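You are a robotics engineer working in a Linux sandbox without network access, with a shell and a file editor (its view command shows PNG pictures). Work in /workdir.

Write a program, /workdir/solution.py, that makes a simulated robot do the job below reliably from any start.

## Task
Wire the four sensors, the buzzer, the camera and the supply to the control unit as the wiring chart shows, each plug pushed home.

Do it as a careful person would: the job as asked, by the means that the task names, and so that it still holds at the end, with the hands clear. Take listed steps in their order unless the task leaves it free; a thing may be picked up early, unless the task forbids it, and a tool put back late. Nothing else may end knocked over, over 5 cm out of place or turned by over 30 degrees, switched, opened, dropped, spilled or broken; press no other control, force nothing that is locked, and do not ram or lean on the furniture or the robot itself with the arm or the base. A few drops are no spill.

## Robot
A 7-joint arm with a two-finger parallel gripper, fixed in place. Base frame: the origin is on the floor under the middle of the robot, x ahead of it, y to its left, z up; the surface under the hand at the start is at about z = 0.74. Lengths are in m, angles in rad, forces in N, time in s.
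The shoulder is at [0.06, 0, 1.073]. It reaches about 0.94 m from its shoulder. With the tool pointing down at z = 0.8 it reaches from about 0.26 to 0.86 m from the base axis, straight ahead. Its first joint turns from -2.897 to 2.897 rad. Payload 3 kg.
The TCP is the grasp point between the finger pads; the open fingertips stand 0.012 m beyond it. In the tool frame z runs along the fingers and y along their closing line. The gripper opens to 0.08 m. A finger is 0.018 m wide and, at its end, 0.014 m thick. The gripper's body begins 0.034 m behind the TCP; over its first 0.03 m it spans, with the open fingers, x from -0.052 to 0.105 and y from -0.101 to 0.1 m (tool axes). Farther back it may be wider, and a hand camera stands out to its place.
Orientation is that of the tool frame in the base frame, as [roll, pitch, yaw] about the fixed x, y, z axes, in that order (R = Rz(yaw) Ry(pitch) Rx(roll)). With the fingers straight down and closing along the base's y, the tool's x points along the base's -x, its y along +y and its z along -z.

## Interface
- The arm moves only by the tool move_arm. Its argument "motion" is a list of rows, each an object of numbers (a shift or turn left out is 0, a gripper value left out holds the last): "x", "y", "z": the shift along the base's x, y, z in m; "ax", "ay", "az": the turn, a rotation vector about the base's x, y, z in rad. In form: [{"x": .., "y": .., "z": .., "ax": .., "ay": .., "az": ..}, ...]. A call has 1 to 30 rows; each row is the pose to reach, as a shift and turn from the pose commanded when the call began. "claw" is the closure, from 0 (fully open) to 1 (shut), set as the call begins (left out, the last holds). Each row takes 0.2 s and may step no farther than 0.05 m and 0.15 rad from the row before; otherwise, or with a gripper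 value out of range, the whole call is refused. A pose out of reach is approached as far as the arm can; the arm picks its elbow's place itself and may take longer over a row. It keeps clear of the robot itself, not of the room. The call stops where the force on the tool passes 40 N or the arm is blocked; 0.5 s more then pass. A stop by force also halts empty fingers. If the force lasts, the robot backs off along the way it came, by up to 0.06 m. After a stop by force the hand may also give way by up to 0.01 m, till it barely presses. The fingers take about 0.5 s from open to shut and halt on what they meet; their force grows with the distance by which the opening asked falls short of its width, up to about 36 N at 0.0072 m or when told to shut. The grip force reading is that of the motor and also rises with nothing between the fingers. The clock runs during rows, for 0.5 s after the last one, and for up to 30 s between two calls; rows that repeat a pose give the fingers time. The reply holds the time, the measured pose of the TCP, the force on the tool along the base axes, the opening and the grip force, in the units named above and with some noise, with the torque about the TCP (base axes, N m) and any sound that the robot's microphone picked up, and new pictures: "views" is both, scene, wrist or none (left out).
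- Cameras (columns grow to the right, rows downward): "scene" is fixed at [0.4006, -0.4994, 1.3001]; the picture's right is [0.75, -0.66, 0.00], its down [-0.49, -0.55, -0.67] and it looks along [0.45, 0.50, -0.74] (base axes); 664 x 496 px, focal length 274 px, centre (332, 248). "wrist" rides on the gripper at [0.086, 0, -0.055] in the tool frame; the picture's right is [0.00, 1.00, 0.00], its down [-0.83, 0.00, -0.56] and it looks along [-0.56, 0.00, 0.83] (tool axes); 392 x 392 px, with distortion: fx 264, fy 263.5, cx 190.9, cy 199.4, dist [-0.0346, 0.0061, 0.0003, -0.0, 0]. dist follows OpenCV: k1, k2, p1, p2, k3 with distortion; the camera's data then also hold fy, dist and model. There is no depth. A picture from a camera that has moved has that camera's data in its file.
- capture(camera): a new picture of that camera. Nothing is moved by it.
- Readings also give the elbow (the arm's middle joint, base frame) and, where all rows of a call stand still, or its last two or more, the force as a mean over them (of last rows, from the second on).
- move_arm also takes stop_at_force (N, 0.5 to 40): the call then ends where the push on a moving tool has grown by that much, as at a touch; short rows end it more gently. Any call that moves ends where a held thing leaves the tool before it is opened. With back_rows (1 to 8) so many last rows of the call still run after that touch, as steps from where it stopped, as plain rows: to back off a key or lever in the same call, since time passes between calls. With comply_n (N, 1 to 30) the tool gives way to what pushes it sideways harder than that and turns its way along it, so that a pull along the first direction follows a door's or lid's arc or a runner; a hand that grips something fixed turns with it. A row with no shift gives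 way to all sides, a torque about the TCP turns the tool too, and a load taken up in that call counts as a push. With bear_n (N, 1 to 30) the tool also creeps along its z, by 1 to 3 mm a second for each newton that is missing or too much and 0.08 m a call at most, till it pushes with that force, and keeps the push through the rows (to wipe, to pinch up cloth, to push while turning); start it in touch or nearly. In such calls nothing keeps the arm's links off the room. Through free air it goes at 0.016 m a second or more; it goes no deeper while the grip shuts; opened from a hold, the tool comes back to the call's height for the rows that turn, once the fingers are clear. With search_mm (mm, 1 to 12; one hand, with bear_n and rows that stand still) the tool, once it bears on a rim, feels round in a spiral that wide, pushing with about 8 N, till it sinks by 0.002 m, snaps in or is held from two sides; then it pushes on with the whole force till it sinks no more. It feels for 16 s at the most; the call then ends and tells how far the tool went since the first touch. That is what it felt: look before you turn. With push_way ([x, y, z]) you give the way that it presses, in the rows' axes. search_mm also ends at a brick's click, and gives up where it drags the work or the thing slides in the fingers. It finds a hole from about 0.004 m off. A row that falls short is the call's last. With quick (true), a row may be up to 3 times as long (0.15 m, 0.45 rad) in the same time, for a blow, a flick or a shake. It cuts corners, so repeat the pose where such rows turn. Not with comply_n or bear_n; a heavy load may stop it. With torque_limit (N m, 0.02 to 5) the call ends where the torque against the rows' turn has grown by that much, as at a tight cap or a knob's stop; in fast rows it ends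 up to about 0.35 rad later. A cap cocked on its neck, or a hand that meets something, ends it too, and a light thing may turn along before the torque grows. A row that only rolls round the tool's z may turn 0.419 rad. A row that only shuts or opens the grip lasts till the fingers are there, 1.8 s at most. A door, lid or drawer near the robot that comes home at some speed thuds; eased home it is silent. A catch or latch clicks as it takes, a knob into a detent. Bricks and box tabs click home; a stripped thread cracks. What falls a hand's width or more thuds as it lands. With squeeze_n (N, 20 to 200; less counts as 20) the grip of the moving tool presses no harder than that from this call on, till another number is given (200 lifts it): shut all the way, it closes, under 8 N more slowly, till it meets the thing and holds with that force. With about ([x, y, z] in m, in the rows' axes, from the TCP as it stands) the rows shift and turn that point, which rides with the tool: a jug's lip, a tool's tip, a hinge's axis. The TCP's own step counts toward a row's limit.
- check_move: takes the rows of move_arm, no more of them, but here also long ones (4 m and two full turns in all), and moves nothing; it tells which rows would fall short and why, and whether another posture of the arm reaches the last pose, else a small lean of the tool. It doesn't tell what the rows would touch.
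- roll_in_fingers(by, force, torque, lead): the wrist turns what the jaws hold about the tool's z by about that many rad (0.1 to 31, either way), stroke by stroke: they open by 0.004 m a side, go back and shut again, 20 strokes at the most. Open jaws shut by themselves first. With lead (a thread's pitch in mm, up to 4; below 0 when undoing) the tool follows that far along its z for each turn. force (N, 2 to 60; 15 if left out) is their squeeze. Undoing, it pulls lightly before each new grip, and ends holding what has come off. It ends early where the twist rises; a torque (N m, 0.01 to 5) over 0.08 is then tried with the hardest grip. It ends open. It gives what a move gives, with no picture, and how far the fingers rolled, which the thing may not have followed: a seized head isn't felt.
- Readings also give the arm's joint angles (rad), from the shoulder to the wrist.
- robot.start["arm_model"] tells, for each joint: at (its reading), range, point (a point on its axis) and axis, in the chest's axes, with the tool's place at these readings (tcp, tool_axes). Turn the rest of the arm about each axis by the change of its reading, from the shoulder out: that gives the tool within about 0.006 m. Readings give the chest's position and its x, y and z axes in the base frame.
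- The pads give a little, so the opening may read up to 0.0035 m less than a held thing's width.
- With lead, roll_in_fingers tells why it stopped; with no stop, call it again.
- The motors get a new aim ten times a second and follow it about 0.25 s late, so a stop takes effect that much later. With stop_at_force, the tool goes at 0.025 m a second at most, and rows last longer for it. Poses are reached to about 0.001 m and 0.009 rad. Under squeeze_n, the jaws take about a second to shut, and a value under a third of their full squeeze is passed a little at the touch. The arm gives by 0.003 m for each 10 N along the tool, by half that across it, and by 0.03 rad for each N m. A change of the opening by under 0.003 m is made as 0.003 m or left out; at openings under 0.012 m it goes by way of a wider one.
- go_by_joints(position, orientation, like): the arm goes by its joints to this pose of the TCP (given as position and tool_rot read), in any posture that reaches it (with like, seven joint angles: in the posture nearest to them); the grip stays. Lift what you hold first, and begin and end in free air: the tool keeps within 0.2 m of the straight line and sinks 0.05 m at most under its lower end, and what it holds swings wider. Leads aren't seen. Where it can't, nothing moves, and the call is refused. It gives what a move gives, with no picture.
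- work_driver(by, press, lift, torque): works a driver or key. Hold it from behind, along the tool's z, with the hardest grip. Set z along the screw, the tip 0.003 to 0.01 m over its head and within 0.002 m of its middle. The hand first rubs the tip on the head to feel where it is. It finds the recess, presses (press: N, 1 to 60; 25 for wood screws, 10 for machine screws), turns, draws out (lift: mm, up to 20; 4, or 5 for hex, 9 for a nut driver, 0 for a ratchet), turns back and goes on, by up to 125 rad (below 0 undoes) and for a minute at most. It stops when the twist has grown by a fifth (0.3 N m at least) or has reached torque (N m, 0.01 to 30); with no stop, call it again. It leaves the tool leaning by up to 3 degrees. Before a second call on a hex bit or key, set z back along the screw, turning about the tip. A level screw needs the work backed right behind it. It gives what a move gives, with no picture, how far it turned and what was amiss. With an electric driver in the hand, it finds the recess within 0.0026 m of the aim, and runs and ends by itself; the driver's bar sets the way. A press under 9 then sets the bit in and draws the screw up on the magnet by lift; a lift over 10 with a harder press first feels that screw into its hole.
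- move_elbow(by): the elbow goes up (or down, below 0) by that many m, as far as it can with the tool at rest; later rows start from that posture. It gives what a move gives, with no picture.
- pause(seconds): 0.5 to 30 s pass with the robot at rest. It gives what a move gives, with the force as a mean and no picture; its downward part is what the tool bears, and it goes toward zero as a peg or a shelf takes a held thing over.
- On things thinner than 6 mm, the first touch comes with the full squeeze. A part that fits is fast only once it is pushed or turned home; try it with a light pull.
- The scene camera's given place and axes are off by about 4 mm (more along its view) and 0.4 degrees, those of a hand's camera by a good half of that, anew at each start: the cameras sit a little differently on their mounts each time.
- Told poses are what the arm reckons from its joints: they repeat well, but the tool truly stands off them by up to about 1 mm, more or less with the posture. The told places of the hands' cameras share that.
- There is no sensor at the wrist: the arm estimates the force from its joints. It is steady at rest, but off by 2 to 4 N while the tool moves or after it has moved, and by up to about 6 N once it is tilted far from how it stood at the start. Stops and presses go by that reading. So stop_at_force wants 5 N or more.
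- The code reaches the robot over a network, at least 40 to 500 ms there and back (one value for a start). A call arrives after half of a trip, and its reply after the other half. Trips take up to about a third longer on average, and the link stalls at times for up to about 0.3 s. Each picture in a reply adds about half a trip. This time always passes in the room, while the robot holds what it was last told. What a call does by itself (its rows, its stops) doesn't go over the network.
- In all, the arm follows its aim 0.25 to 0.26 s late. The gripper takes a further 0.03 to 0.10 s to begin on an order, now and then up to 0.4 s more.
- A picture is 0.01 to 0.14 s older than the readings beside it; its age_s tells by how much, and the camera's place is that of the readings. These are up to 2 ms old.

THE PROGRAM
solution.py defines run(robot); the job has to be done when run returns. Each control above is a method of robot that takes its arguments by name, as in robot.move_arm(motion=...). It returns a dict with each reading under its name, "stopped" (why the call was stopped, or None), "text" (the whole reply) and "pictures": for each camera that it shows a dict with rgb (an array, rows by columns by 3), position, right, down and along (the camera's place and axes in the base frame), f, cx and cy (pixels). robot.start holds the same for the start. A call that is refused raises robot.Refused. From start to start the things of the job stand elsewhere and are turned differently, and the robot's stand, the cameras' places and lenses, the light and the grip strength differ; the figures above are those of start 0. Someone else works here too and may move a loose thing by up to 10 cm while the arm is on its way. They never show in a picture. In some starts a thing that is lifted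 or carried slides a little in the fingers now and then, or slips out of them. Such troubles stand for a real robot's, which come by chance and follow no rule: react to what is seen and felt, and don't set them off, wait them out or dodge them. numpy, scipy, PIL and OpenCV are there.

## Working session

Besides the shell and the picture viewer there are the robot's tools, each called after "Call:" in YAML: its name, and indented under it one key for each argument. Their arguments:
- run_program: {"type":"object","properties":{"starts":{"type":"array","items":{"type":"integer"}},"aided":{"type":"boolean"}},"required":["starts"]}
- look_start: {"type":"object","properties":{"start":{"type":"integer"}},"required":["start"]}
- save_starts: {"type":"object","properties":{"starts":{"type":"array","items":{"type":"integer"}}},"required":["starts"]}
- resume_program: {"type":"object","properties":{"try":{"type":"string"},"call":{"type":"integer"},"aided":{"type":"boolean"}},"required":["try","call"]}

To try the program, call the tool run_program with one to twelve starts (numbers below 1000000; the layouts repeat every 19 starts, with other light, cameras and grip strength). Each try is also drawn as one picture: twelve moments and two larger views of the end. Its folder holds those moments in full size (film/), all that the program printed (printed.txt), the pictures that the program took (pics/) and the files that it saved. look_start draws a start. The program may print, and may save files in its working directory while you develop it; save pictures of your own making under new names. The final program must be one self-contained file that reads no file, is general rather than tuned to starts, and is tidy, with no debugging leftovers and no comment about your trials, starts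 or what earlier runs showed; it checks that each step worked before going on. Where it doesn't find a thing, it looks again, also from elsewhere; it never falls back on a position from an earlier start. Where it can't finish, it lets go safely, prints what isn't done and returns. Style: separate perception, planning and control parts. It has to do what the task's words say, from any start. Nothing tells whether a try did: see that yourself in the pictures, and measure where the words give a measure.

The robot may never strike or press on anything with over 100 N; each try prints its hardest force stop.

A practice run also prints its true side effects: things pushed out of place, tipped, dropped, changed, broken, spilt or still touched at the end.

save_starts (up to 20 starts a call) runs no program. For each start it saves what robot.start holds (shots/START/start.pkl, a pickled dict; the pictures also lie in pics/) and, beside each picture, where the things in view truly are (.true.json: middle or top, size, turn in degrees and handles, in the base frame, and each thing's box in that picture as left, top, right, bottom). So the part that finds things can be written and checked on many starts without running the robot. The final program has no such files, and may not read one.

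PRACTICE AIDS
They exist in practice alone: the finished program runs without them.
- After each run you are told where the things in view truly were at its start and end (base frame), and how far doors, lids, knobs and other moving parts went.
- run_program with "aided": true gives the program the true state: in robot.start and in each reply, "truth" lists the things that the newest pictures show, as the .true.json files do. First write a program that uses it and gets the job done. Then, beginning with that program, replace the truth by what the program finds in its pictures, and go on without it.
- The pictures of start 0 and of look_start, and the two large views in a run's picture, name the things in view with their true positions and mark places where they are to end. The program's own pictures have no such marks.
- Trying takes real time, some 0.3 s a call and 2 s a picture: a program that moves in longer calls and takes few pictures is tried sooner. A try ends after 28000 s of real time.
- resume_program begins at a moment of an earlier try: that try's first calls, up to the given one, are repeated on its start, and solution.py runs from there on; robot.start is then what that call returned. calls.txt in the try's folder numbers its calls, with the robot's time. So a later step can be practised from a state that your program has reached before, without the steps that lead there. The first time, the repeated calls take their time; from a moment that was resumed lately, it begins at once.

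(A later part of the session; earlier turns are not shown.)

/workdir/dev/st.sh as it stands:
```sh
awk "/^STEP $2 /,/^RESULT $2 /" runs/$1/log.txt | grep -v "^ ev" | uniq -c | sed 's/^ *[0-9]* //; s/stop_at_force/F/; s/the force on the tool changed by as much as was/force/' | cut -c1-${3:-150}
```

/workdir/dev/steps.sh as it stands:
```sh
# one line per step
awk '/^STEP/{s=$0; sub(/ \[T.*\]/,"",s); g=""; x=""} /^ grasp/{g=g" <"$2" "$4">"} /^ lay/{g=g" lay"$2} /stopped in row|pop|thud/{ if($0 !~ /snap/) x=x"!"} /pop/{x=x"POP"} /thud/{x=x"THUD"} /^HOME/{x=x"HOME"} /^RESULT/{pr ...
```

View /workdir/tmp/a.png

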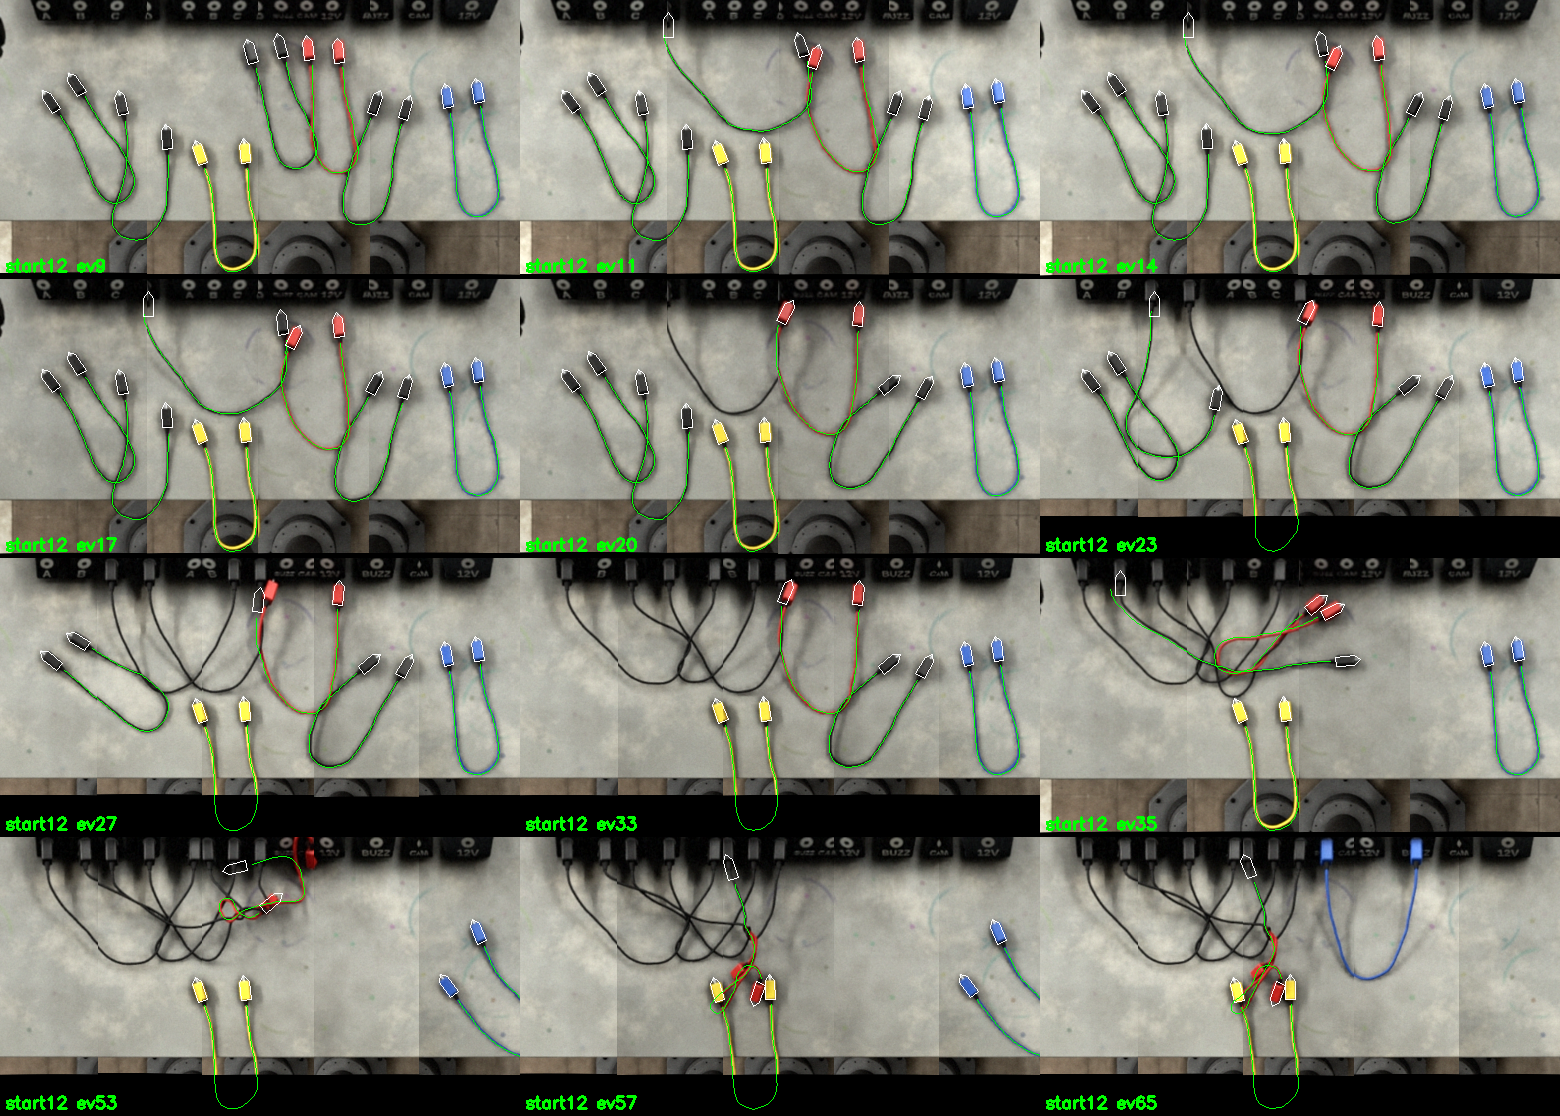

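```bash
cd /workdir; for s in 35 42 47 49 46; do echo == $s; sh dev/steps.sh 014_start$s | sed 's/ #[0-9]*//; s/,8.0)/)/g; s/  */ /g' | cut -c1-160; done
```

```text
== 35
1 ev 0 aside black(150,255) h16 s0.78 <plug 0.00> lay(220,255) ok
2 ev 2 aside yellow(74,109) h-3 s0.72 <plug 0.31> lay(220,119) ok
3 ev 4 aside yellow(86,59) h14 s0.73 <plug 0.06> lay(220,29) ok
4 ev 7 unit A black(142,168) h1 s0.61 <cord 5.00> lay(100,148) !! ok
5 ev 10 unit A black(104,158,10.5) h5 s0.73 <plug 0.00> ok
6 ev 12 aside black(181,228) h40 s0.74 <plug 2.31> lay(230,238) ok
7 ev 15 sensor A black(185,282) h54 s0.68 <cord 7.48> ! FAIL
8 ev 18 sensor A black(185,283) h55 s0.68 <cord 7.90> ! FAIL
9 ev 21 sensor A black(186,282) h56 s0.64 <cord 10.21> ! FAIL
10 ev 24 sensor A black(184,283) h56 s0.70 <cord 13.15> ! FAIL
11 ev 27 sensor A black(185,283) h55 s0.69 <cord 14.00> lay(140,333) !! ok
12 ev 30 sensor A black(169,341) h84 s0.79 <plug 0.00> ! ok
13 ev 32 aside yellow(204,141) h28 s0.82 <plug 0.06> lay(240,121) ok
14 ev 34 sensor C black(57,18) h9 s0.63 <plug 0.00> ok
15 ev 36 aside yellow(172,108) h25 s0.76 <plug 3.42> lay(240,78) ok
16 ev 39 unit C black(205,15) h-87 s0.77 <plug 0.00> ! ok
17 ev 41 sensor B black(209,296) h29 s0.82 <plug 0.00> ok
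18 ev 43 unit B black(183,202) h-57 s0.74 <plug 0.37> ok
19 ev 46 aside red(47,-108) h1 s0.78 <plug 0.00> lay(220,-108) ok
20 ev 49 aside red(55,-155) h3 s0.76 <plug 0.01> lay(220,-155) ok
21 ev 51 sensor D black(125,-167) h21 s0.76 <plug 1.72> ok
22 ev 54 unit D black(76,-169) h-64 s0.72 <plug 2.30> ok
23 ev 57 aside blue(138,-187) h-76 s0.80 <plug 0.16> lay(220,-157) ok
24 ev 60 aside blue(90,-179) h-81 s0.82 <plug 0.77> lay(220,-239) ok
25 ev 63 camera yellow(237,82) h24 s0.82 <plug 0.35> ok
26 ev 65 unit CAM yellow(203,43) h95 s0.74 <plug 3.06> ! ok
27 ev 68 supply red(114,-46) h19 s0.66 <cord 14.02> ! FAIL
28 ev 71 supply red(114,-46) h19 s0.62 <plug 13.42> ok
29 ev 74 aside blue(195,-200) h-99 s0.81 <cord 6.93> lay(220,-230) ok
30 ev 77 aside blue(165,-221) h-104 s0.75 <plug 7.21> lay(220,-291) ok
31 ev 80 unit 12V red(89,-4) h79 s0.64 <plug 17.56> ! FAIL
32 ev 83 unit 12V red(88,-4) h79 s0.66 <reversed 18.44> ! FAIL
33 ev 86 unit 12V red(85,-6) h78 s0.65 <plug 16.95> ! FAIL
34 ev 89 unit 12V red(83,-6) h77 s0.69 <reversed 18.94> ! FAIL
35 ev 92 unit 12V red(82,-6) h78 s0.70 <plug 17.20> ! FAIL
36 ev 95 unit 12V red(83,-6) h78 s0.67 <reversed 20.04> lay(150,-46) ! ok
37 ev 98 unit 12V red(150,-47) h78 s0.77 <plug 1.22> ok
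38 ev 101 unit BUZZ blue(205,-179) h-108 s0.81 <cord 4.33> lay(230,-219) !! FAIL
39 ev 104 unit BUZZ blue(209,-176) h-114 s0.83 <plug 6.88> !!!!!! ok
40 ev 107 buzzer blue(212,-109) h-109 s0.79 <plug 0.12> ok
sim 2187.7 real time 3328 cpu 142
== 42
1 ev 1 aside black(161,204) h-1 s0.73 <plug 0.00> lay(220,204) ok
2 ev 4 aside black(162,153) h2 s0.66 <plug 1.21> lay(240,163) ok
3 ev 7 aside yellow(57,169) h8 s0.62 <plug 0.00> lay(220,119) ok
4 ev 10 aside yellow(53,119) h20 s0.72 <plug 0.01> lay(220,39) ok
5 ev 13 aside yellow(177,180) h30 s0.78 <plug 0.41> lay(230,110) ok
6 ev 16 sensor A black(59,332) h-11 s0.68 <plug 0.00> ok
7 ev 18 unit A black(70,282) h-11 s0.65 <plug 0.00> ok
8 ev 20 sensor C black(60,23) h10 s0.74 <plug 0.00> ok
9 ev 22 aside yellow(177,102) h32 s0.66 <plug 3.79> lay(240,52) ok
10 ev 25 unit C black(225,-4) h-93 s0.68 <plug 0.00> ! ok
11 ev 27 unit B black(240,163) h3 s0.65 <plug 0.07> ok
12 ev 29 sensor B black(193,222) h36 s0.72 <plug 0.04> ok
13 ev 31 sensor D black(118,-164) h15 s0.63 <plug 0.12> ok
14 ev 33 unit D black(57,-90) h-66 s0.68 doubt 0.13 <plug 2.48> ok
15 ev 37 supply red(54,-53) h-69 s0.65 <cord 18.82> ! FAIL
16 ev 41 supply red(54,-52) h-68 s0.68 <cord 22.43> ! FAIL
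17 ev 44 supply red(55,-51) h-68 s0.68 FAIL
18 ev 47 supply red(55,-51) h-67 s0.68 FAIL
19 ev 50 aside red(39,-43) h-68 s0.60 <cord 13.28> ! FAIL
20 ev 53 aside red(38,-42) h-60 s0.54 <cord 13.07> lay(220,-122) !!! FAIL
21 ev 56 camera yellow(234,52) h27 s0.78 <plug 0.63> ok
22 ev 58 unit CAM yellow(190,11) h83 s0.77 <plug 1.23> ok
23 ev 61 aside red(44,-31) h-74 s0.49 <cord 9.64> lay(220,-31) ok
24 ev 64 supply red(202,13) h-33 s0.62 <cord 9.00> lay(210,-77) ! ok
25 ev 67 supply red(231,-29) h-24 s0.72 <cord 5.30> lay(220,-79) ! ok
26 ev 70 supply red(209,-54) h-10 s0.74 <cord 4.97> lay(220,-84) ok
27 ev 73 supply red(247,-55,10.5) h-38 s0.76 <plug 0.07> FAIL
28 ev 76 supply red(248,-55) h-39 s0.72 <reversed 1.69> FAIL
29 ev 79 supply red(247,-55) h-37 s0.71 <plug 1.84> FAIL
30 ev 82 supply red(247,-54) h-38 s0.72 <reversed 3.44> FAIL
31 ev 85 aside red(109,-33) h-21 s0.72 <plug 0.33> lay(240,107) ! ok
32 ev 88 buzzer blue(335,96) h166 s0.66 doubt 0.15 <plug 2.30> ! ok
33 ev 92 unit BUZZ blue(147,-107) h-79 s0.66 <plug 2.26> ok
34 ev 100 supply red(84,-9,15.5) h53 s0.48 doubt 0.46 <cord 6.30> lay(170,-19) ok
35 ev 104 supply red(162,-32) h31 s0.76 <plug 0.82> ok
36 ev 106 unit 12V red(194,-43) h-166 s0.77 <plug 0.06> ok
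sim 2207.1 real time 3732 cpu 152
== 47
1 ev 0 aside black(157,251) h3 s0.61 <plug 0.40> lay(220,291) ok
2 ev 2 aside yellow(63,144) h19 s0.66 <plug 0.89> lay(220,134) ok
3 ev 4 aside black(118,-171) h23 s0.73 <plug 0.00> lay(220,-191) ok
4 ev 6 aside red(75,-123) h7 s0.60 <plug 0.14> lay(220,-123) ok
5 ev 9 aside yellow(74,93) h20 s0.68 <plug 0.22> lay(220,53) ok
6 ev 12 aside black(171,229) h10 s0.62 <plug 0.09> lay(220,189) ok
7 ev 15 sensor A black(93,286) h9 s0.72 <plug 0.00> ok
8 ev 17 unit A black(91,205) h-9 s0.65 <plug 0.00> ok
9 ev 19 sensor C black(113,21) h3 s0.71 <plug 0.00> ok
10 ev 21 aside yellow(134,182) h30 s0.65 <plug 0.32> lay(240,62) ! ok
11 ev 24 aside yellow(269,112) h77 s0.73 <plug 0.12> lay(240,182) ok
12 ev 27 unit C black(169,-18) h-62 s0.67 <plug 0.32> ok
13 ev 29 aside red(112,-72) h-7 s0.62 <plug 0.25> lay(220,-62) ok
14 ev 31 aside red(174,-162) h-19 s0.74 <plug 0.45> lay(240,-122) ok
15 ev 33 aside black(120,-219) h21 s0.75 <plug 0.00> lay(220,-229) ok
16 ev 35 unit BUZZ blue(47,-320) h-16 s0.77 <plug 0.00> ok
17 ev 37 buzzer blue(71,-322) h-67 s0.77 <plug 0.65> ok
18 ev 40 supply red(240,-122) h-12 s0.81 <plug 0.00> ok
19 ev 42 unit 12V red(191,-52) h76 s0.73 <cord 4.76> lay(230,-72) !!!! FAIL
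20 ev 45 unit 12V red(190,-69) h82 s0.71 <cord 4.08> lay(230,-79) !!!! FAIL
21 ev 48 unit 12V red(199,-81) h89 s0.72 <cord 3.83> lay(240,-91) !!! FAIL
22 ev 51 unit 12V red(196,-97) h89 s0.69 <cord 3.80> lay(170,-237) !!!!! FAIL
23 ev 54 unit 12V red(184,-127) h87 s0.66 <plug 0.11> ok
24 ev 57 camera yellow(166,132) h93 s0.60 <cord 5.20> lay(150,72) ! ok
25 ev 61 camera yellow(172,109,12.0) h96 s0.76 <plug 0.38> ok
26 ev 64 unit CAM yellow(182,38) h119 s0.71 <plug 0.12> ok
27 ev 66 sensor D black(213,-187) h19 s0.76 <plug 0.38> ok
28 ev 68 unit D black(211,-117) h-88 s0.63 <plug 0.54> ok
29 ev 71 sensor B black(208,263) h12 s0.65 <cord 4.00> lay(200,293) ! ok
30 ev 74 sensor B black(199,292) h9 s0.75 <plug 0.00> ok
31 ev 76 unit B black(185,228) h-72 s0.70 <plug 0.33> ok
sim 1895.5 real time 2889 cpu 129
== 49
1 ev 0 aside black(151,253) h10 s0.61 <plug 0.33> lay(220,273) ok
2 ev 3 aside black(136,202) h9 s0.70 <plug 0.67> lay(220,232) ok
3 ev 6 aside yellow(91,96) h-10 s0.70 <plug 0.37> lay(220,106) ok
4 ev 8 aside yellow(76,132) h-15 s0.68 <plug 0.01> lay(110,142) ok
5 ev 10 aside yellow(109,143) h-14 s0.73 <plug 0.53> lay(140,123) ok
6 ev 12 aside yellow(135,121) h-29 s0.71 <plug 0.04> lay(170,111) ok
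7 ev 14 aside yellow(164,105) h-45 s0.71 <plug 2.47> lay(220,35) ok
8 ev 17 sensor B black(106,255) h23 s0.74 <plug 0.00> ok
9 ev 19 unit B black(58,194) h16 s0.70 <plug 0.00> ok
10 ev 21 sensor C black(84,19) h-18 s0.69 <plug 0.00> ok
11 ev 23 aside yellow(153,65) h-54 s0.59 <cord 6.70> lay(230,45) !! ok
12 ev 26 aside yellow(159,65) h-76 s0.65 <cord 3.80> lay(220,-5) !! ok
13 ev 29 unit C black(114,-28) h-64 s0.66 <plug 0.00> ok
14 ev 31 sensor D black(81,-166) h-5 s0.67 <plug 0.01> ok
15 ev 33 unit D black(108,-143) h-77 s0.46 <cord 4.47> lay(140,-33) ! ok
16 ev 36 unit D black(138,-36) h-75 s0.70 <plug 0.00> ok
17 ev 38 aside blue(149,-262) h19 s0.83 <plug 0.14> lay(220,-282) ok
18 ev 41 aside blue(134,-310) h24 s0.84 <plug 0.14> lay(220,-350) ok
19 ev 44 supply red(83,-117) h4 s0.75 <plug 1.18> ok
20 ev 47 unit 12V red(82,-85) h60 s0.81 <plug 0.18> ok
21 ev 50 unit BUZZ blue(215,-271) h30 s0.87 <plug 0.12> ok
22 ev 53 buzzer blue(164,-339) h-83 s0.81 <plug 0.25> ok
23 ev 56 camera yellow(252,94) h-75 s0.74 <plug 0.13> ok
24 ev 60 unit CAM yellow(86,-31) h22 s0.00 doubt 0.40 <cord 17.80> lay(160,-21) !!! FAIL
25 ev 64 unit CAM yellow(158,29,17.5) h-125 s0.53 doubt 0.88 <plug 2.64> lay(180,-11) !!! FAIL
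26 ev 67 unit CAM yellow(172,11,15.0) h-107 s0.68 doubt 0.11 <plug 2.11> lay(170,11,13.0) !! FAIL
27 ev 70 unit CAM yellow(168,-2,14.5) h-117 s0.71 <plug 0.64> FAIL
28 ev 73 unit CAM yellow(166,-3,15.0) h-115 s0.73 <reversed 2.37> lay(200,-23) !!! FAIL
29 ev 76 unit CAM yellow(159,-24) h-84 s0.62 doubt 0.26 <plug 5.09> ok
30 ev 79 unit A black(194,278) h25 s0.64 <cord 4.40> lay(140,298) ! ok
31 ev 82 unit A black(147,307) h37 s0.76 <plug 0.00> ok
32 ev 84 sensor A black(180,331) h79 s0.78 <plug 0.00> ok
sim 1797.4 real time 3103 cpu 135
== 46
1 ev 0 aside blue(139,-299) h5 s0.88 <plug 0.82> lay(220,-309) ok
2 ev 2 aside blue(144,-249) h3 s0.81 <plug 0.16> lay(240,-269) ok
3 ev 5 aside black(41,-214) h11 s0.73 <plug 0.00> lay(220,-214) ok
4 ev 7 aside black(53,-166) h7 s0.74 <plug 0.00> lay(220,-186) ok
5 ev 9 aside black(149,-254) h-5 s0.82 <plug 0.00> lay(220,-224) ok
6 ev 11 supply red(84,-109) h7 s0.77 <plug 0.01> ok
7 ev 14 unit 12V red(108,-75) h36 s0.74 <plug 0.27> ok
8 ev 16 aside black(122,183) h-33 s0.79 doubt 0.11 <plug 0.00> lay(220,213) ok
9 ev 18 aside black(100,227) h-33 s0.74 doubt 0.20 <plug 0.00> lay(140,247) ok
10 ev 20 aside black(139,247) h-37 s0.74 <plug 0.00> lay(170,237) ok
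11 ev 22 aside black(170,236) h-42 s0.74 <plug 0.00> lay(220,266) ok
12 ev 24 sensor A black(52,341) h-9 s0.70 <plug 0.00> ok
13 ev 26 unit A black(64,293) h-10 s0.66 <plug 0.00> ok
14 ev 28 aside black(185,-191) h-8 s0.67 <plug 0.48> lay(220,-171) ok
15 ev 30 camera yellow(126,68) h17 s0.74 <plug 1.04> ok
16 ev 34 unit CAM yellow(184,46) h82 s0.79 <plug 0.16> ok
17 ev 38 sensor B black(220,267) h-43 s0.76 <plug 0.00> ok
18 ev 41 unit B black(213,201) h-84 s0.81 <plug 0.00> ok
19 ev 44 sensor C black(33,31) h29 s0.48 doubt 0.33 <plug 0.57> ! ok
20 ev 47 unit C black(16,357) h19 s0.00 <cord 4.00> lay(100,367) !! FAIL
21 ev 51 unit C black(23,3) h-46 s0.46 doubt 0.12 FAIL
22 ev 55 unit C black(17,358) h27 s0.00 doubt 0.57 <cord 5.50> lay(100,368) !! FAIL
23 ev 58 unit C black(23,2) h-44 s0.46 <cord 5.65> lay(100,32) !! ok
24 ev 61 unit C black(99,35) h-50 s0.72 <plug 0.00> ok
25 ev 63 unit BUZZ blue(240,-269) h6 s0.88 <plug 0.79> ok
26 ev 65 buzzer blue(200,-320) h-61 s0.78 <plug 0.08> ok
27 ev 68 sensor D black(215,-169) h-8 s0.77 <plug 0.02> ok
28 ev 71 unit D black(202,-137) h-96 s0.69 <cord 4.54> lay(190,-17) !!! FAIL
29 ev 74 unit D black(197,-105) h-92 s0.70 <cord 3.80> lay(200,-25) !!!! FAIL
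30 ev 77 unit D black(200,-101) h-93 s0.70 <plug 3.98> ok
sim 1725.0 real time 2547 cpu 136
```

```bash
cd /workdir; for s in 14 41 45 48 51 53; do echo == $s; sh dev/steps.sh 014_start$s | sed 's/ #[0-9]*//; s/,8.0)/)/g; s/  */ /g' | cut -c1-160 | grep -E '!|FAIL|sim|cord|reversed'; done; grep -n "40 N\|passes\|limit" runs/014_start14/log.txt | head
```

```text
== 14
1 ev 0 aside black(172,156) h-19 s0.67 <plug 1.80> lay(230,186) ! ok
8 ev 17 unit D black(48,-19) h-40 s0.60 <plug 0.61> ! ok
18 ev 40 buzzer blue(69,-321) h-65 s0.81 <plug 0.71> !! ok
19 ev 43 unit 12V red(206,-83) h29 s0.79 <cord 3.80> lay(240,-83) ! ok
22 ev 51 camera yellow(206,111) h-13 s0.67 <cord 4.00> lay(240,91) ! ok
sim 1280.5 real time 1950 cpu 92
== 41
3 ev 7 aside black(124,230) h18 s0.76 <plug 0.00> lay(220,210) ! ok
sim 1260.1 real time 1812 cpu 119
== 45
sim 1114.8 real time 1650 cpu 78
== 48
2 ev 2 aside blue(93,-270) h23 s0.85 <plug 0.20> lay(220,-320) !THUD ok
18 ev 42 aside black(189,-179) h6 s0.64 <cord 4.20> lay(240,-209) ! ok
21 ev 50 sensor D black(193,-158) h-2 s0.60 <cord 3.80> lay(240,-158) ! ok
23 ev 55 unit D black(206,-134) h-102 s0.70 <cord 4.13> lay(180,-14) !!! FAIL
24 ev 58 unit D black(205,-94) h-104 s0.75 <cord 4.60> lay(190,-24) ! ok
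sim 1410.4 real time 2043 cpu 100
== 51
2 ev 2 aside yellow(51,101) h-24 s0.78 <plug 0.00> lay(230,91) ! ok
6 ev 11 aside yellow(170,128) h-83 s0.71 <plug 2.81> lay(220,128) !THUD ok
10 ev 22 unit C black(53,-1) h-48 s0.69 <plug 0.61> ! ok
12 ev 26 sensor A black(66,372) h57 s0.70 <plug 0.61> ! ok
16 ev 36 unit D black(174,-136) h-80 s0.70 <plug 0.00> ! ok
23 ev 51 camera yellow(213,130) h-96 s0.70 <plug 1.17> ! ok
24 ev 55 unit CAM yellow(125,133) h107 s0.55 <cord 4.99> lay(180,-7) ok
sim 1440.3 real time 2327 cpu 93
== 53
20 ev 52 supply red(228,-107) h-1 s0.86 <cord 3.80> lay(240,-157) ! ok
sim 1573.5 real time 2169 cpu 159
313:  #469 t936 3 {'claw': 1.0} (73,-317,19.1) w15.1 F [0.0, 1.3, 0.0]   stopped in row 2: the force on the tool passed its limit at 40 N (the 
```

```bash
cd /workdir; O=1 python3 dev/sv.py 0.68 3 014_start42:1,29,31,33,37,53,56,64,73,85,88,100; for s in 27 28 20; do sh dev/st.sh 014_start42 $s 150; done
```

```text
STEP 27 ev 73 #726 supply red(247,-55,10.5) h-38 p4 s0.76 doubt 0.00
 grasp plug cost 0.07 off -5.7 rise 9.3 open 26 lean 10 roll -0 red(248,-55,9.5) h-39 p2 s0.80
  #735 t1556 14 {'claw': 0.68} (252,-51,80.3) w26.2 F [-1.6, 0.9, 1.1]   
  #736 t1558 3 {'F': 8} (253,-52,37.3) w26.2 F [-0.8, 0.1, 1.6]   
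  #737 t1561 9 {'F': 7} (253,-51,18.5) w26.2 F [-0.5, 1.5, 1.2]   
  #738 t1562 3 {'claw': 1.0} (253,-51,18.5) w21.4 F [-0.5, 1.5, 1.2]   
  #739 t1564 3 {'claw': 0.68} (253,-51,18.5) w26.4 F [-0.5, 1.5, 1.2]   
  #740 t1570 5 {'F': 8} (253,-51,130.1) w26.4 F [0.0, -0.4, -1.4]   
RESULT 27 FAIL 10
STEP 28 ev 76 #749 supply red(248,-55,8.0) h-39 p0 s0.72 doubt 0.00
 grasp reversed cost 1.69 off -6.0 rise 9.5 open 26 lean 0 roll 0 red(248,-56,8.0) h-38 p0 s0.73
  #758 t1604 22 {'claw': 0.68} (237,-56,130.9) w26.3 F [-0.1, -0.5, 0.1]   
  #759 t1608 18 {'claw': 0.68} (253,-52,79.3) w26.3 F [-0.8, 0.5, 0.2]   
  #760 t1611 3 {'F': 8} (252,-52,35.5) w26.3 F [-2.0, -0.8, 2.1]   
  #761 t1613 9 {'F': 7} (252,-52,17.5) w26.3 F [-1.4, 0.8, 1.4]   
  #762 t1615 3 {'claw': 1.0} (252,-52,17.5) w21.2 F [-1.3, 0.8, 1.5]   
  #763 t1616 3 {'claw': 0.68} (252,-52,17.5) w26.2 F [-1.3, 0.8, 1.4]   
  #764 t1622 5 {'F': 8} (253,-52,130.2) w26.2 F [-1.3, 0.4, -3.1]   
RESULT 28 FAIL 10
STEP 20 ev 53 #544 aside red(38,-42,8.0) h-60 p0 s0.54 doubt 0.01
 grasp cord cost 13.07 off -98.8 rise 12.0 open 17 lean 0 roll 0 red(38,-42,8.0) h-60 p0 s0.54
  #553 t1165 7 {'claw': 0.79} (71,53,79.5) w17.3 F [-1.5, 0.6, 1.3]   
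  #554 t1168 3 {'F': 8} (70,54,37.9) w17.3 F [-1.0, -0.2, 0.4]   
  #555 t1171 9 {'F': 7} (70,54,20.4) w17.3 F [-0.6, 0.7, 2.0]   
  #556 t1172 3 {'claw': 1.0} (70,54,20.8) w3.2 F [-0.1, 0.7, 1.1]   
 lay (220,-122,8.0) h-60
  #557 t1174 2 {'F': 8} (75,65,36.7) w3.2 F [3.0, 2.1, -1.3]   stopped in row 2: force aske
  #558 t1176 2 {'F': 8} (76,66,42.1) w3.2 F [4.5, 2.6, -1.4]   stopped in row 2: force aske
  #559 t1178 7 {'F': 6} (75,66,31.4) w3.2 F [5.5, 2.5, 1.2]   stopped in row 6: force aske
  #560 t1180 3 {'claw': 0.79} (74,66,32.3) w17.1 F [-0.1, 0.0, -0.6]   
  #561 t1185 5 {'F': 8} (78,68,127.4) w17.1 F [-0.2, 0.5, -2.7]   
RESULT 20 FAIL 8
```

View /workdir/tmp/a.png

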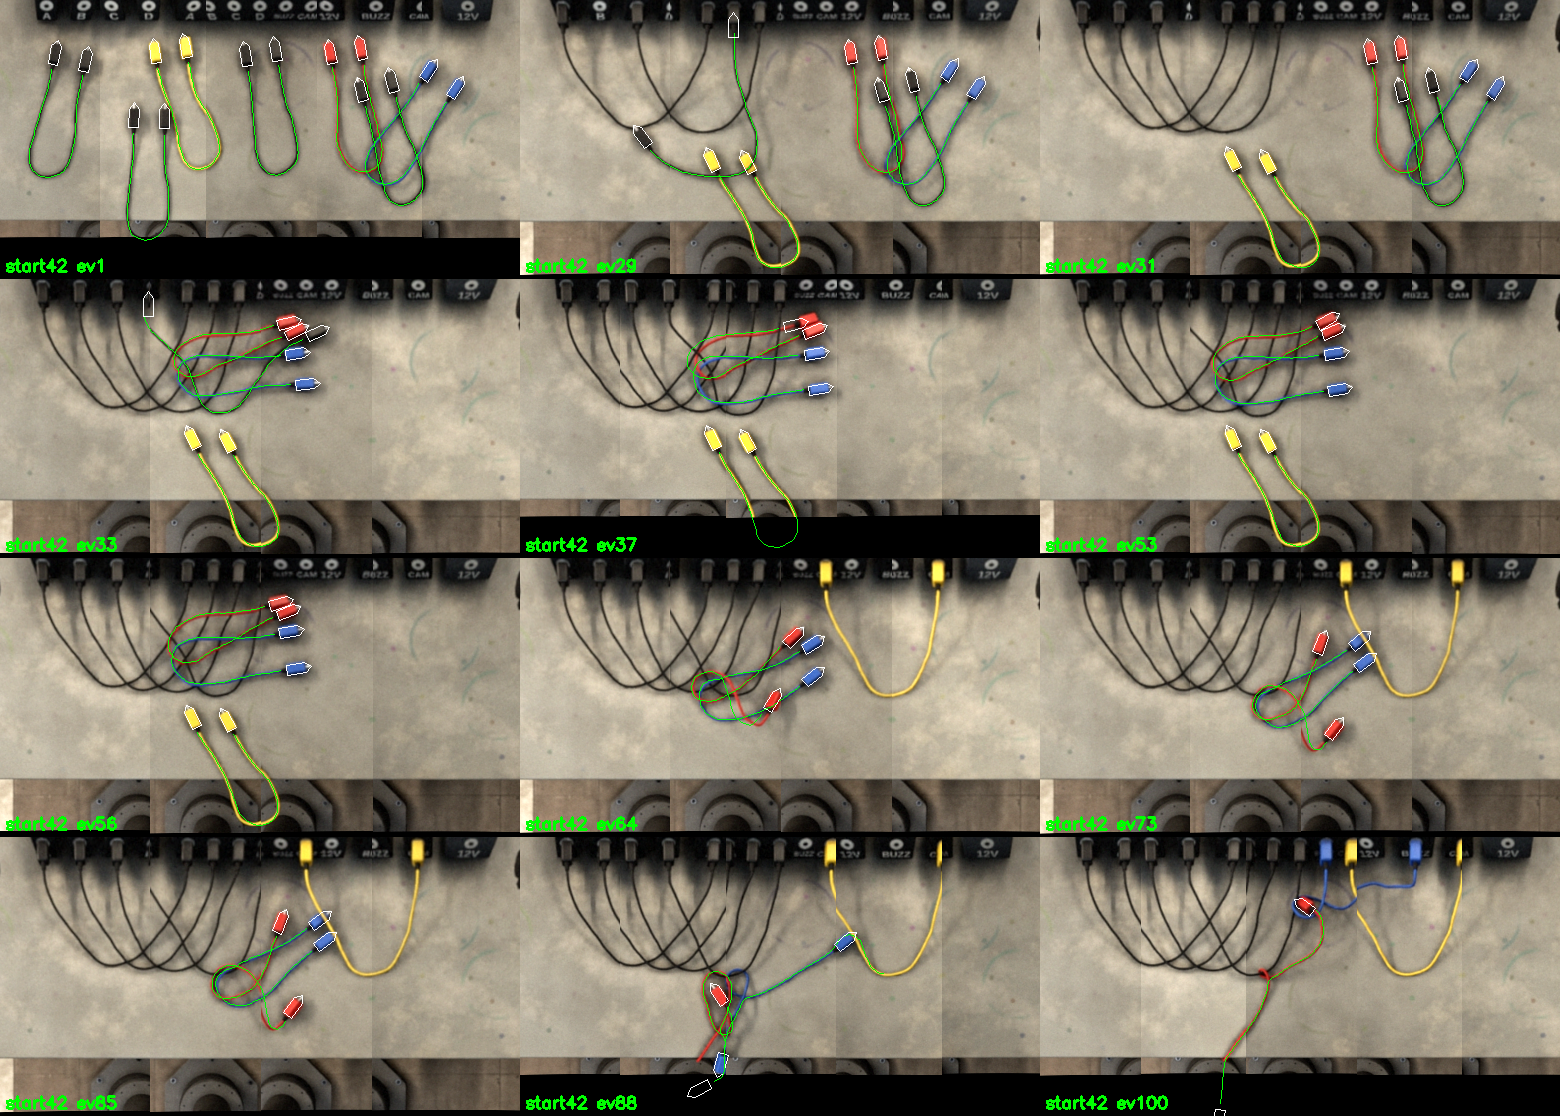

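```bash
cd /workdir; cat dev/t12.py; cat dev/ev.py; cat dev/trace.py | head -120
```

```text
"""replay the planner on logged surveys: t12.py run:ev,ev.. (draws the step)"""
import sys,time; sys.path.insert(0,'/workdir/dev')
from ev import *; from sv import top
import re
ims=[]
for a in sys.argv[1:]:
    run,ks=a.split(':'); E=events(run)
    stk=[eval(re.search(r'stacked (\[.*\])',l)[1]) for l in open(f'/workdir/runs/{run}/log.txt') if 'leads:' in l]
    idx=[k for k,e in enumerate(E) if 'leads' in e]
    for k in map(int,ks.split(',')):
        e=E[k]; row=rowof(e); L=[S.Lead(tuple(plug(p) for p in P),C,d) for P,C,d in e['leads']]
        seated={n:plug(d) for n,d in zip(e['names'],e['seated'])}
        for l in L:
            for n,p in seated.items():
                if p.distance(l.plugs[0])<0.002: seated[n]=l.plugs[0]
        t0=time.process_time()
        lay=S.Layout(row,L,seated,{(L[i],L[j]) for i,j in stk[idx.index(k)]}); s=lay.next_step(lambda p:0,True)
        im,px=top(e,0.0011/0.68)
        if s.socket: to=row.socket(s.socket); c=0
        else: P,C=lay.free_places(s,s.plug.heading); to,c=P[0],C[0]
        cv2.arrowedLine(im,tuple(map(int,px(s.plug.middle))),tuple(map(int,px(to))),(255,0,255),2)
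        cv2.putText(im,f'{run[4:]} ev{k} c{c:.1f} cpu{time.process_time()-t0:.1f}',(5,im.shape[0]-8),0,0.55,(0,255,0),2); ims.append(im)
sheet(ims,3)
import sys; sys.path.insert(0,'/workdir/dev')
from util import *; from draw import draw
S=lib()
def events(run): return pickle.load(open(f'/workdir/runs/{run}/events.pkl','rb'))
def plug(d): return S.Plug(*d['plug'])
def rowof(e): return S.Row(*e['row'][:3])
def sights(e,seated=True):
    row=rowof(e); return [S.Sight(S.View(p,e['row'][3]),row,[plug(d) for d in e['seated']] if seated else []) for p in e['pics']]
def truth(e): return [S.Plug(t['name'].split()[0],np.array(t['centre']),np.radians(t['yaw']+90),np.radians(90-t['tilt'])) for t in (e['truth'] or []) if 'plug' in t['name']]
if __name__=='__main__':
    # usage: ev.py scale cols run:ev[,ev] ...
    sc,cols=float(sys.argv[1]),int(sys.argv[2]); ims=[]
    for a in sys.argv[3:]:
        run,ks=a.split(':'); E=events(run)
        for k in ks.split(','):
            k,_,sub=k.partition('.'); e=E[int(k)]; row=rowof(e)
            V=[S.View(p,e['row'][3]) for p in e['pics']]
            if e['kind']=='overhead': V.sort(key=lambda v:-row.side(v.place))
            P=[plug(v['plug']) for t,v in e['notes'] if t=='close']
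            ims+=[draw(S,v,P,sc,label=f'{run[-7:]} {k}.{i}') for i,v in enumerate(V) if not sub or str(i) in sub]
    sheet(ims,cols)

# ---- development only: logging ----
import pickle as _pk, time as _tm
_LOG=open('log.txt','w'); _EV=[]; _ST={'call':0,'truth':None,'row':None,'pic':0}
np.set_printoptions(precision=1,suppress=True,linewidth=200)
def _log(*a): print(*a,file=_LOG,flush=True)
def _rs(p):
    r=_ST['row']; return '(%.0f,%.0f,%.1f)'%(1000*r.out(p),1000*r.side(p),1000*(p[2]-r.table)) if r else str(p)
def _tp():
    return [Plug(t['name'].split()[0],np.array(t['centre']),np.radians(t['yaw']+90),np.radians(90-t['tilt'])) for t in (_ST['truth'] or []) if 'plug' in t['name']]
def _ps(p):
    s='%s%s h%.0f p%.0f s%.2f'%(p.colour,_rs(p.middle),np.degrees(wrap(p.heading-_ST['row'].heading)),np.degrees(p.pitch),p.score)
    T=[(np.linalg.norm(t.middle-p.middle),k,t) for k,t in enumerate(_tp()) if t.colour==p.colour]
    if T:
        d,k,t=min(T,key=lambda x:x[0]); e=(p.middle-t.middle)*1000
        s+=' [T%d e%.1f,%.1f,%.1f dh%.0f tp%.0f]'%(k,e@ahead(t.heading),e@left_of(t.heading),e[2],np.degrees(wrap(p.heading-t.heading)),np.degrees(t.pitch)) if d<0.015 else ' [T?]'
    return s
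class _Robot:
    def __init__(s,r): s.r=r; s.start=r.start; s.Refused=r.Refused; _ST['truth']=r.start.get('truth')
    def __getattr__(s,n):
        f=getattr(s.r,n)
        def g(**k):
            r=f(**k); _ST['call']+=1
            if n=='check_move':
                if r.get('would fall short'): _log('   unreachable',_ST.get('j'),r['text'][:160].replace('\n',' '))
                return r
            if r.get('pictures') and r.get('truth'): _ST['truth']=r['truth']
            if n=='move_arm':
                _ST['t']=r['t']; _ST['j']=np.round(r['joint angles'],1).tolist()
                quiet='views' in k and not r.get('stopped') and not r.get('heard')
                if not quiet: _log('  #%d t%.0f'%(_ST['call'],r['t']),len(k['motion']),{a:(round(b,2) if isinstance(b,float) else b) for a,b in k.items() if a not in('motion','push_way','views','about')},_rs(np.array(r['position'])),'w%.1f'%(1000*r['gripper_width']),'F',r['wrist_force'],r.get('heard') or '',r.get('the tool went since the first touch') or '',(r.get('stopped') or '')[:70])
            return r
        return g
def _dump(x):
    if isinstance(x,Plug): return dict(plug=(x.colour,x.middle,x.heading,x.pitch,x.score))
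    return x
_sights=Eyes.sights
def _sights2(s,choices,seated):
    _ST['row']=s.row
    S=_sights(s,choices,seated)
    _EV.append(dict(call=_ST['call'],kind=_sys._getframe(1).f_code.co_name,pics=[x.view.picture for x in S],seated=[_dump(p) for p in seated],truth=_ST['truth'],row=(s.row.middle,s.row.heading,s.row.sides,s.mount),notes=[]))
    _log(' ev',len(_EV)-1,_EV[-1]['kind'],'#%d'%_ST['call'],len(S),_ST.get('j'))
    return S
import sys as _sys
Eyes.sights=_sights2
def _after(cls,name,f):
    old=getattr(cls,name)
    def g(s,*a,**k):
        r=old(s,*a,**k); f(s,r,*a,**k); return r
    setattr(cls,name,g)
def _before(cls,name,f):
    old=getattr(cls,name)
    def g(s,*a,**k):
        f(s,*a,**k); return old(s,*a,**k)
    setattr(cls,name,g)
def _short(p): return '%s(%.0f,%.0f h%.0f s%.2f)'%(p.colour[:3],1000*_ST['row'].out(p.middle),1000*_ST['row'].side(p.middle),np.degrees(wrap(p.heading-_ST['row'].heading)),p.score)
def _survey(s,r):
    _log('    leads:',' | '.join('%s %s d%.2f'%(_short(l.plugs[0]),_short(l.plugs[1])[3:],l.doubt) for l in r.leads),'stacked',[(r.leads.index(a),r.leads.index(b)) for a,b in r.stacked],'out',s.found_out)
    _EV[-1]['leads']=[([_dump(p) for p in l.plugs],l.cords,l.doubt) for l in r.leads]; _EV[-1]['names']=list(s.seated)
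    _pk.dump(_EV[_ST.get('saved',0):],open('ev%03d.pkl'%len(_EV),'wb')) if False else None
_after(Wiring,'survey',_survey)
def _step(s,step,layout):
    _ST['n']=_ST.get('n',0)+1
    _log('STEP',_ST['n'],'ev',len(_EV)-1,'#%d'%_ST['call'],step.socket or 'aside',_ps(step.plug),'doubt %.2f'%step.lead.doubt)
_before(Wiring,'carry_out',_step)
_after(Wiring,'carry_out',lambda s,r,*a:_log('RESULT',_ST['n'],'ok' if r else 'FAIL',len(s.seated)))
def _grasp(s,g):
    _log(' grasp',g.kind,'cost %.2f off %.1f rise %.1f open %.0f lean %.0f roll %.0f'%(g.cost,1000*(g.position-g.plug.middle)@g.plug.axis,1000*(g.position-g.plug.middle)[2],1000*g.opening,np.degrees(g.lean),np.degrees(np.arcsin(g.axes[2,1]))),_ps(g.plug))
    _EV[-1]['notes'].append(('close',dict(plug=_dump(g.plug),position=g.position,axes=g.axes,kind=g.kind)))
_before(Hands,'pick',_grasp)
_before(Hands,'lay_down',lambda s,g,place,h,*a,**k:_log(' lay',_rs(place),'h%.0f'%np.degrees(wrap(h-s.row.heading))))
_before(Arm,'go_home',lambda s:_log('HOME'))
_run=run
def run(robot):
    t0=_tm.time()
    try: _run(_Robot(robot))
    except Exception:
        import traceback; _log(traceback.format_exc()); print('CRASH',traceback.format_exc()[-300:])
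    finally:
        _pk.dump(_EV,open('events.pkl','wb')); _log('sim',_ST.get('t'),'real time',round(_tm.time()-t0),'cpu',round(_tm.process_time()))
```

```bash
cd /workdir; grep -B1 -E "^STEP 13 " runs/014_start42/log.txt | cut -c1-400; grep -B1 -E "^STEP 13 " runs/014_start12/log.txt| cut -c1-400;  grep -B1 -E "^STEP (1|5) " runs/014_start12/log.txt| cut -c1-500; sh dev/st.sh 014_start42 13 150; python3 dev/ev.py 2.0 2 014_start42:31.3 014_start12:33.23 014_start12:0.2
```

```text
    leads: bla(103,-214 h15 s0.69) (118,-164 h15 s0.63) d0.00 | blu(86,-273 h-34 s0.79) (114,-316 h-32 s0.75) d0.00 | yel(229,108 h24 s0.78) (234,52 h28 s0.77) d0.00 | red(56,-114 h12 s0.75) (51,-163 h8 s0.70) d0.00 stacked [(0, 3), (0, 1), (3, 1), (1, 0), (1, 3)] out 0
STEP 13 ev 31 #379 sensor D black(118,-164,8.0) h15 p0 s0.63 [T6 e2.0,0.7,0.2 dh-1 tp0] doubt 0.00
    leads: bla(148,-234 h-31 s0.75) (141,-175 h-50 s0.72) d0.00 | blu(128,-303 h10 s0.87) (121,-352 h9 s0.86) d0.00 | yel(218,24 h7 s0.83) (219,97 h20 s0.82) d0.00 | red(31,-127 h-5 s0.74) (28,-9 h-21 s0.53) d0.02 stacked [(0, 3)] out 0
STEP 13 ev 33 #364 sensor B black(141,-175,8.0) h-50 p0 s0.72 [T6 e-0.9,-0.4,0.1 dh1 tp0] doubt 0.00
    leads: bla(148,-235 h-17 s0.76) (139,-186 h-19 s0.71) d0.00 | bla(135,338 h36 s0.72) (107,297 h32 s0.72) d0.00 | bla(130,226 h16 s0.71) (119,179 h14 s0.70) d0.00 | bla(57,15 h16 s0.68) (47,-34 h13 s0.55) d0.00 | blu(128,-303 h11 s0.85) (121,-352 h9 s0.83) d0.00 | yel(63,74 h16 s0.71) (76,122 h19 s0.70) d0.00 | red(52,-79 h10 s0.71) (56,-127 h9 s0.68) d0.00 stacked [(3, 6), (0, 6)] out 0
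STEP 1 ev 0 #21 aside black(119,179,8.0) h14 p0 s0.70 [T3 e-1.5,0.6,0.1 dh-0 tp0] doubt 0.00
--
    leads: bla(148,-235 h-17 s0.75) (139,-186 h-19 s0.73) d0.00 | bla(137,337 h35 s0.75) (109,296 h33 s0.72) d0.00 | bla(195,151 h3 s0.73) (140,224 h12 s0.72) d0.00 | bla(57,15 h16 s0.69) (47,-34 h15 s0.54) d0.00 | blu(128,-303 h9 s0.83) (120,-352 h8 s0.81) d0.00 | yel(218,24 h6 s0.82) (220,97 h18 s0.78) d0.00 | red(52,-78 h7 s0.73) (56,-127 h5 s0.67) d0.00 stacked [(6, 3), (3, 6), (0, 6)] out 0
STEP 5 ev 9 #118 sensor D black(57,15,8.0) h16 p0 s0.69 [T4 e-0.4,0.4,0.1 dh-0 tp0] doubt 0.00
STEP 13 ev 31 #379 sensor D black(118,-164,8.0) h15 p0 s0.63 [T6 e2.0,0.7,0.2 dh-1 tp0] doubt 0.00
 grasp plug cost 0.12 off -6.0 rise 9.5 open 26 lean 12 roll 0 black(118,-164,8.0) h16 p0 s0.78 [T6 e2.0,0.7,0.2 dh-0 tp0]
  #386 t853 7 {'claw': 0.68} (124,-166,79.8) w26.0 F [-1.4, -0.3, 0.7]   
  #387 t856 3 {'F': 8} (124,-165,35.2) w26.0 F [-0.7, -0.2, 1.2]   
  #388 t858 9 {'F': 7} (124,-166,17.8) w26.0 F [-2.2, -0.3, 0.8]   
  #389 t860 3 {'claw': 1.0} (124,-166,18.2) w15.4 F [-1.0, -0.2, 0.6]   
  #390 t862 2 {'F': 8} (124,-166,37.4) w15.4 F [-2.3, 0.4, -1.8]   
  #391 t867 5 {'F': 8} (89,-79,105.6) w15.4 F [-0.7, -1.3, -1.8]   
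  #392 t879 10 {'F': 8} (41,180,84.6) w15.4 F [-0.6, -1.3, 0.7]   
  #393 t882 3 {'F': 8} (40,180,43.9) w15.4 F [-0.1, 1.0, 2.0]   
  #394 t883 2 {} (40,180,44.0) w15.4 F [-0.2, 1.1, 2.0]   
  #395 t887 2 {'search_mm': 5, 'bear_n': 30} (22,180,42.8) w15.4 F [-2.0, -3.2, 0.3] snap [0.0046, 0.0052, -0.0001] stopped in row 2: it sank and bear
  #396 t889 3 {'claw': 0.73} (22,180,42.8) w22.4 F [-0.4, -1.4, -1.0]   
  #397 t893 4 {'F': 8} (21,180,129.3) w22.4 F [-1.7, 1.1, -1.5]   
RESULT 13 ok 7
```

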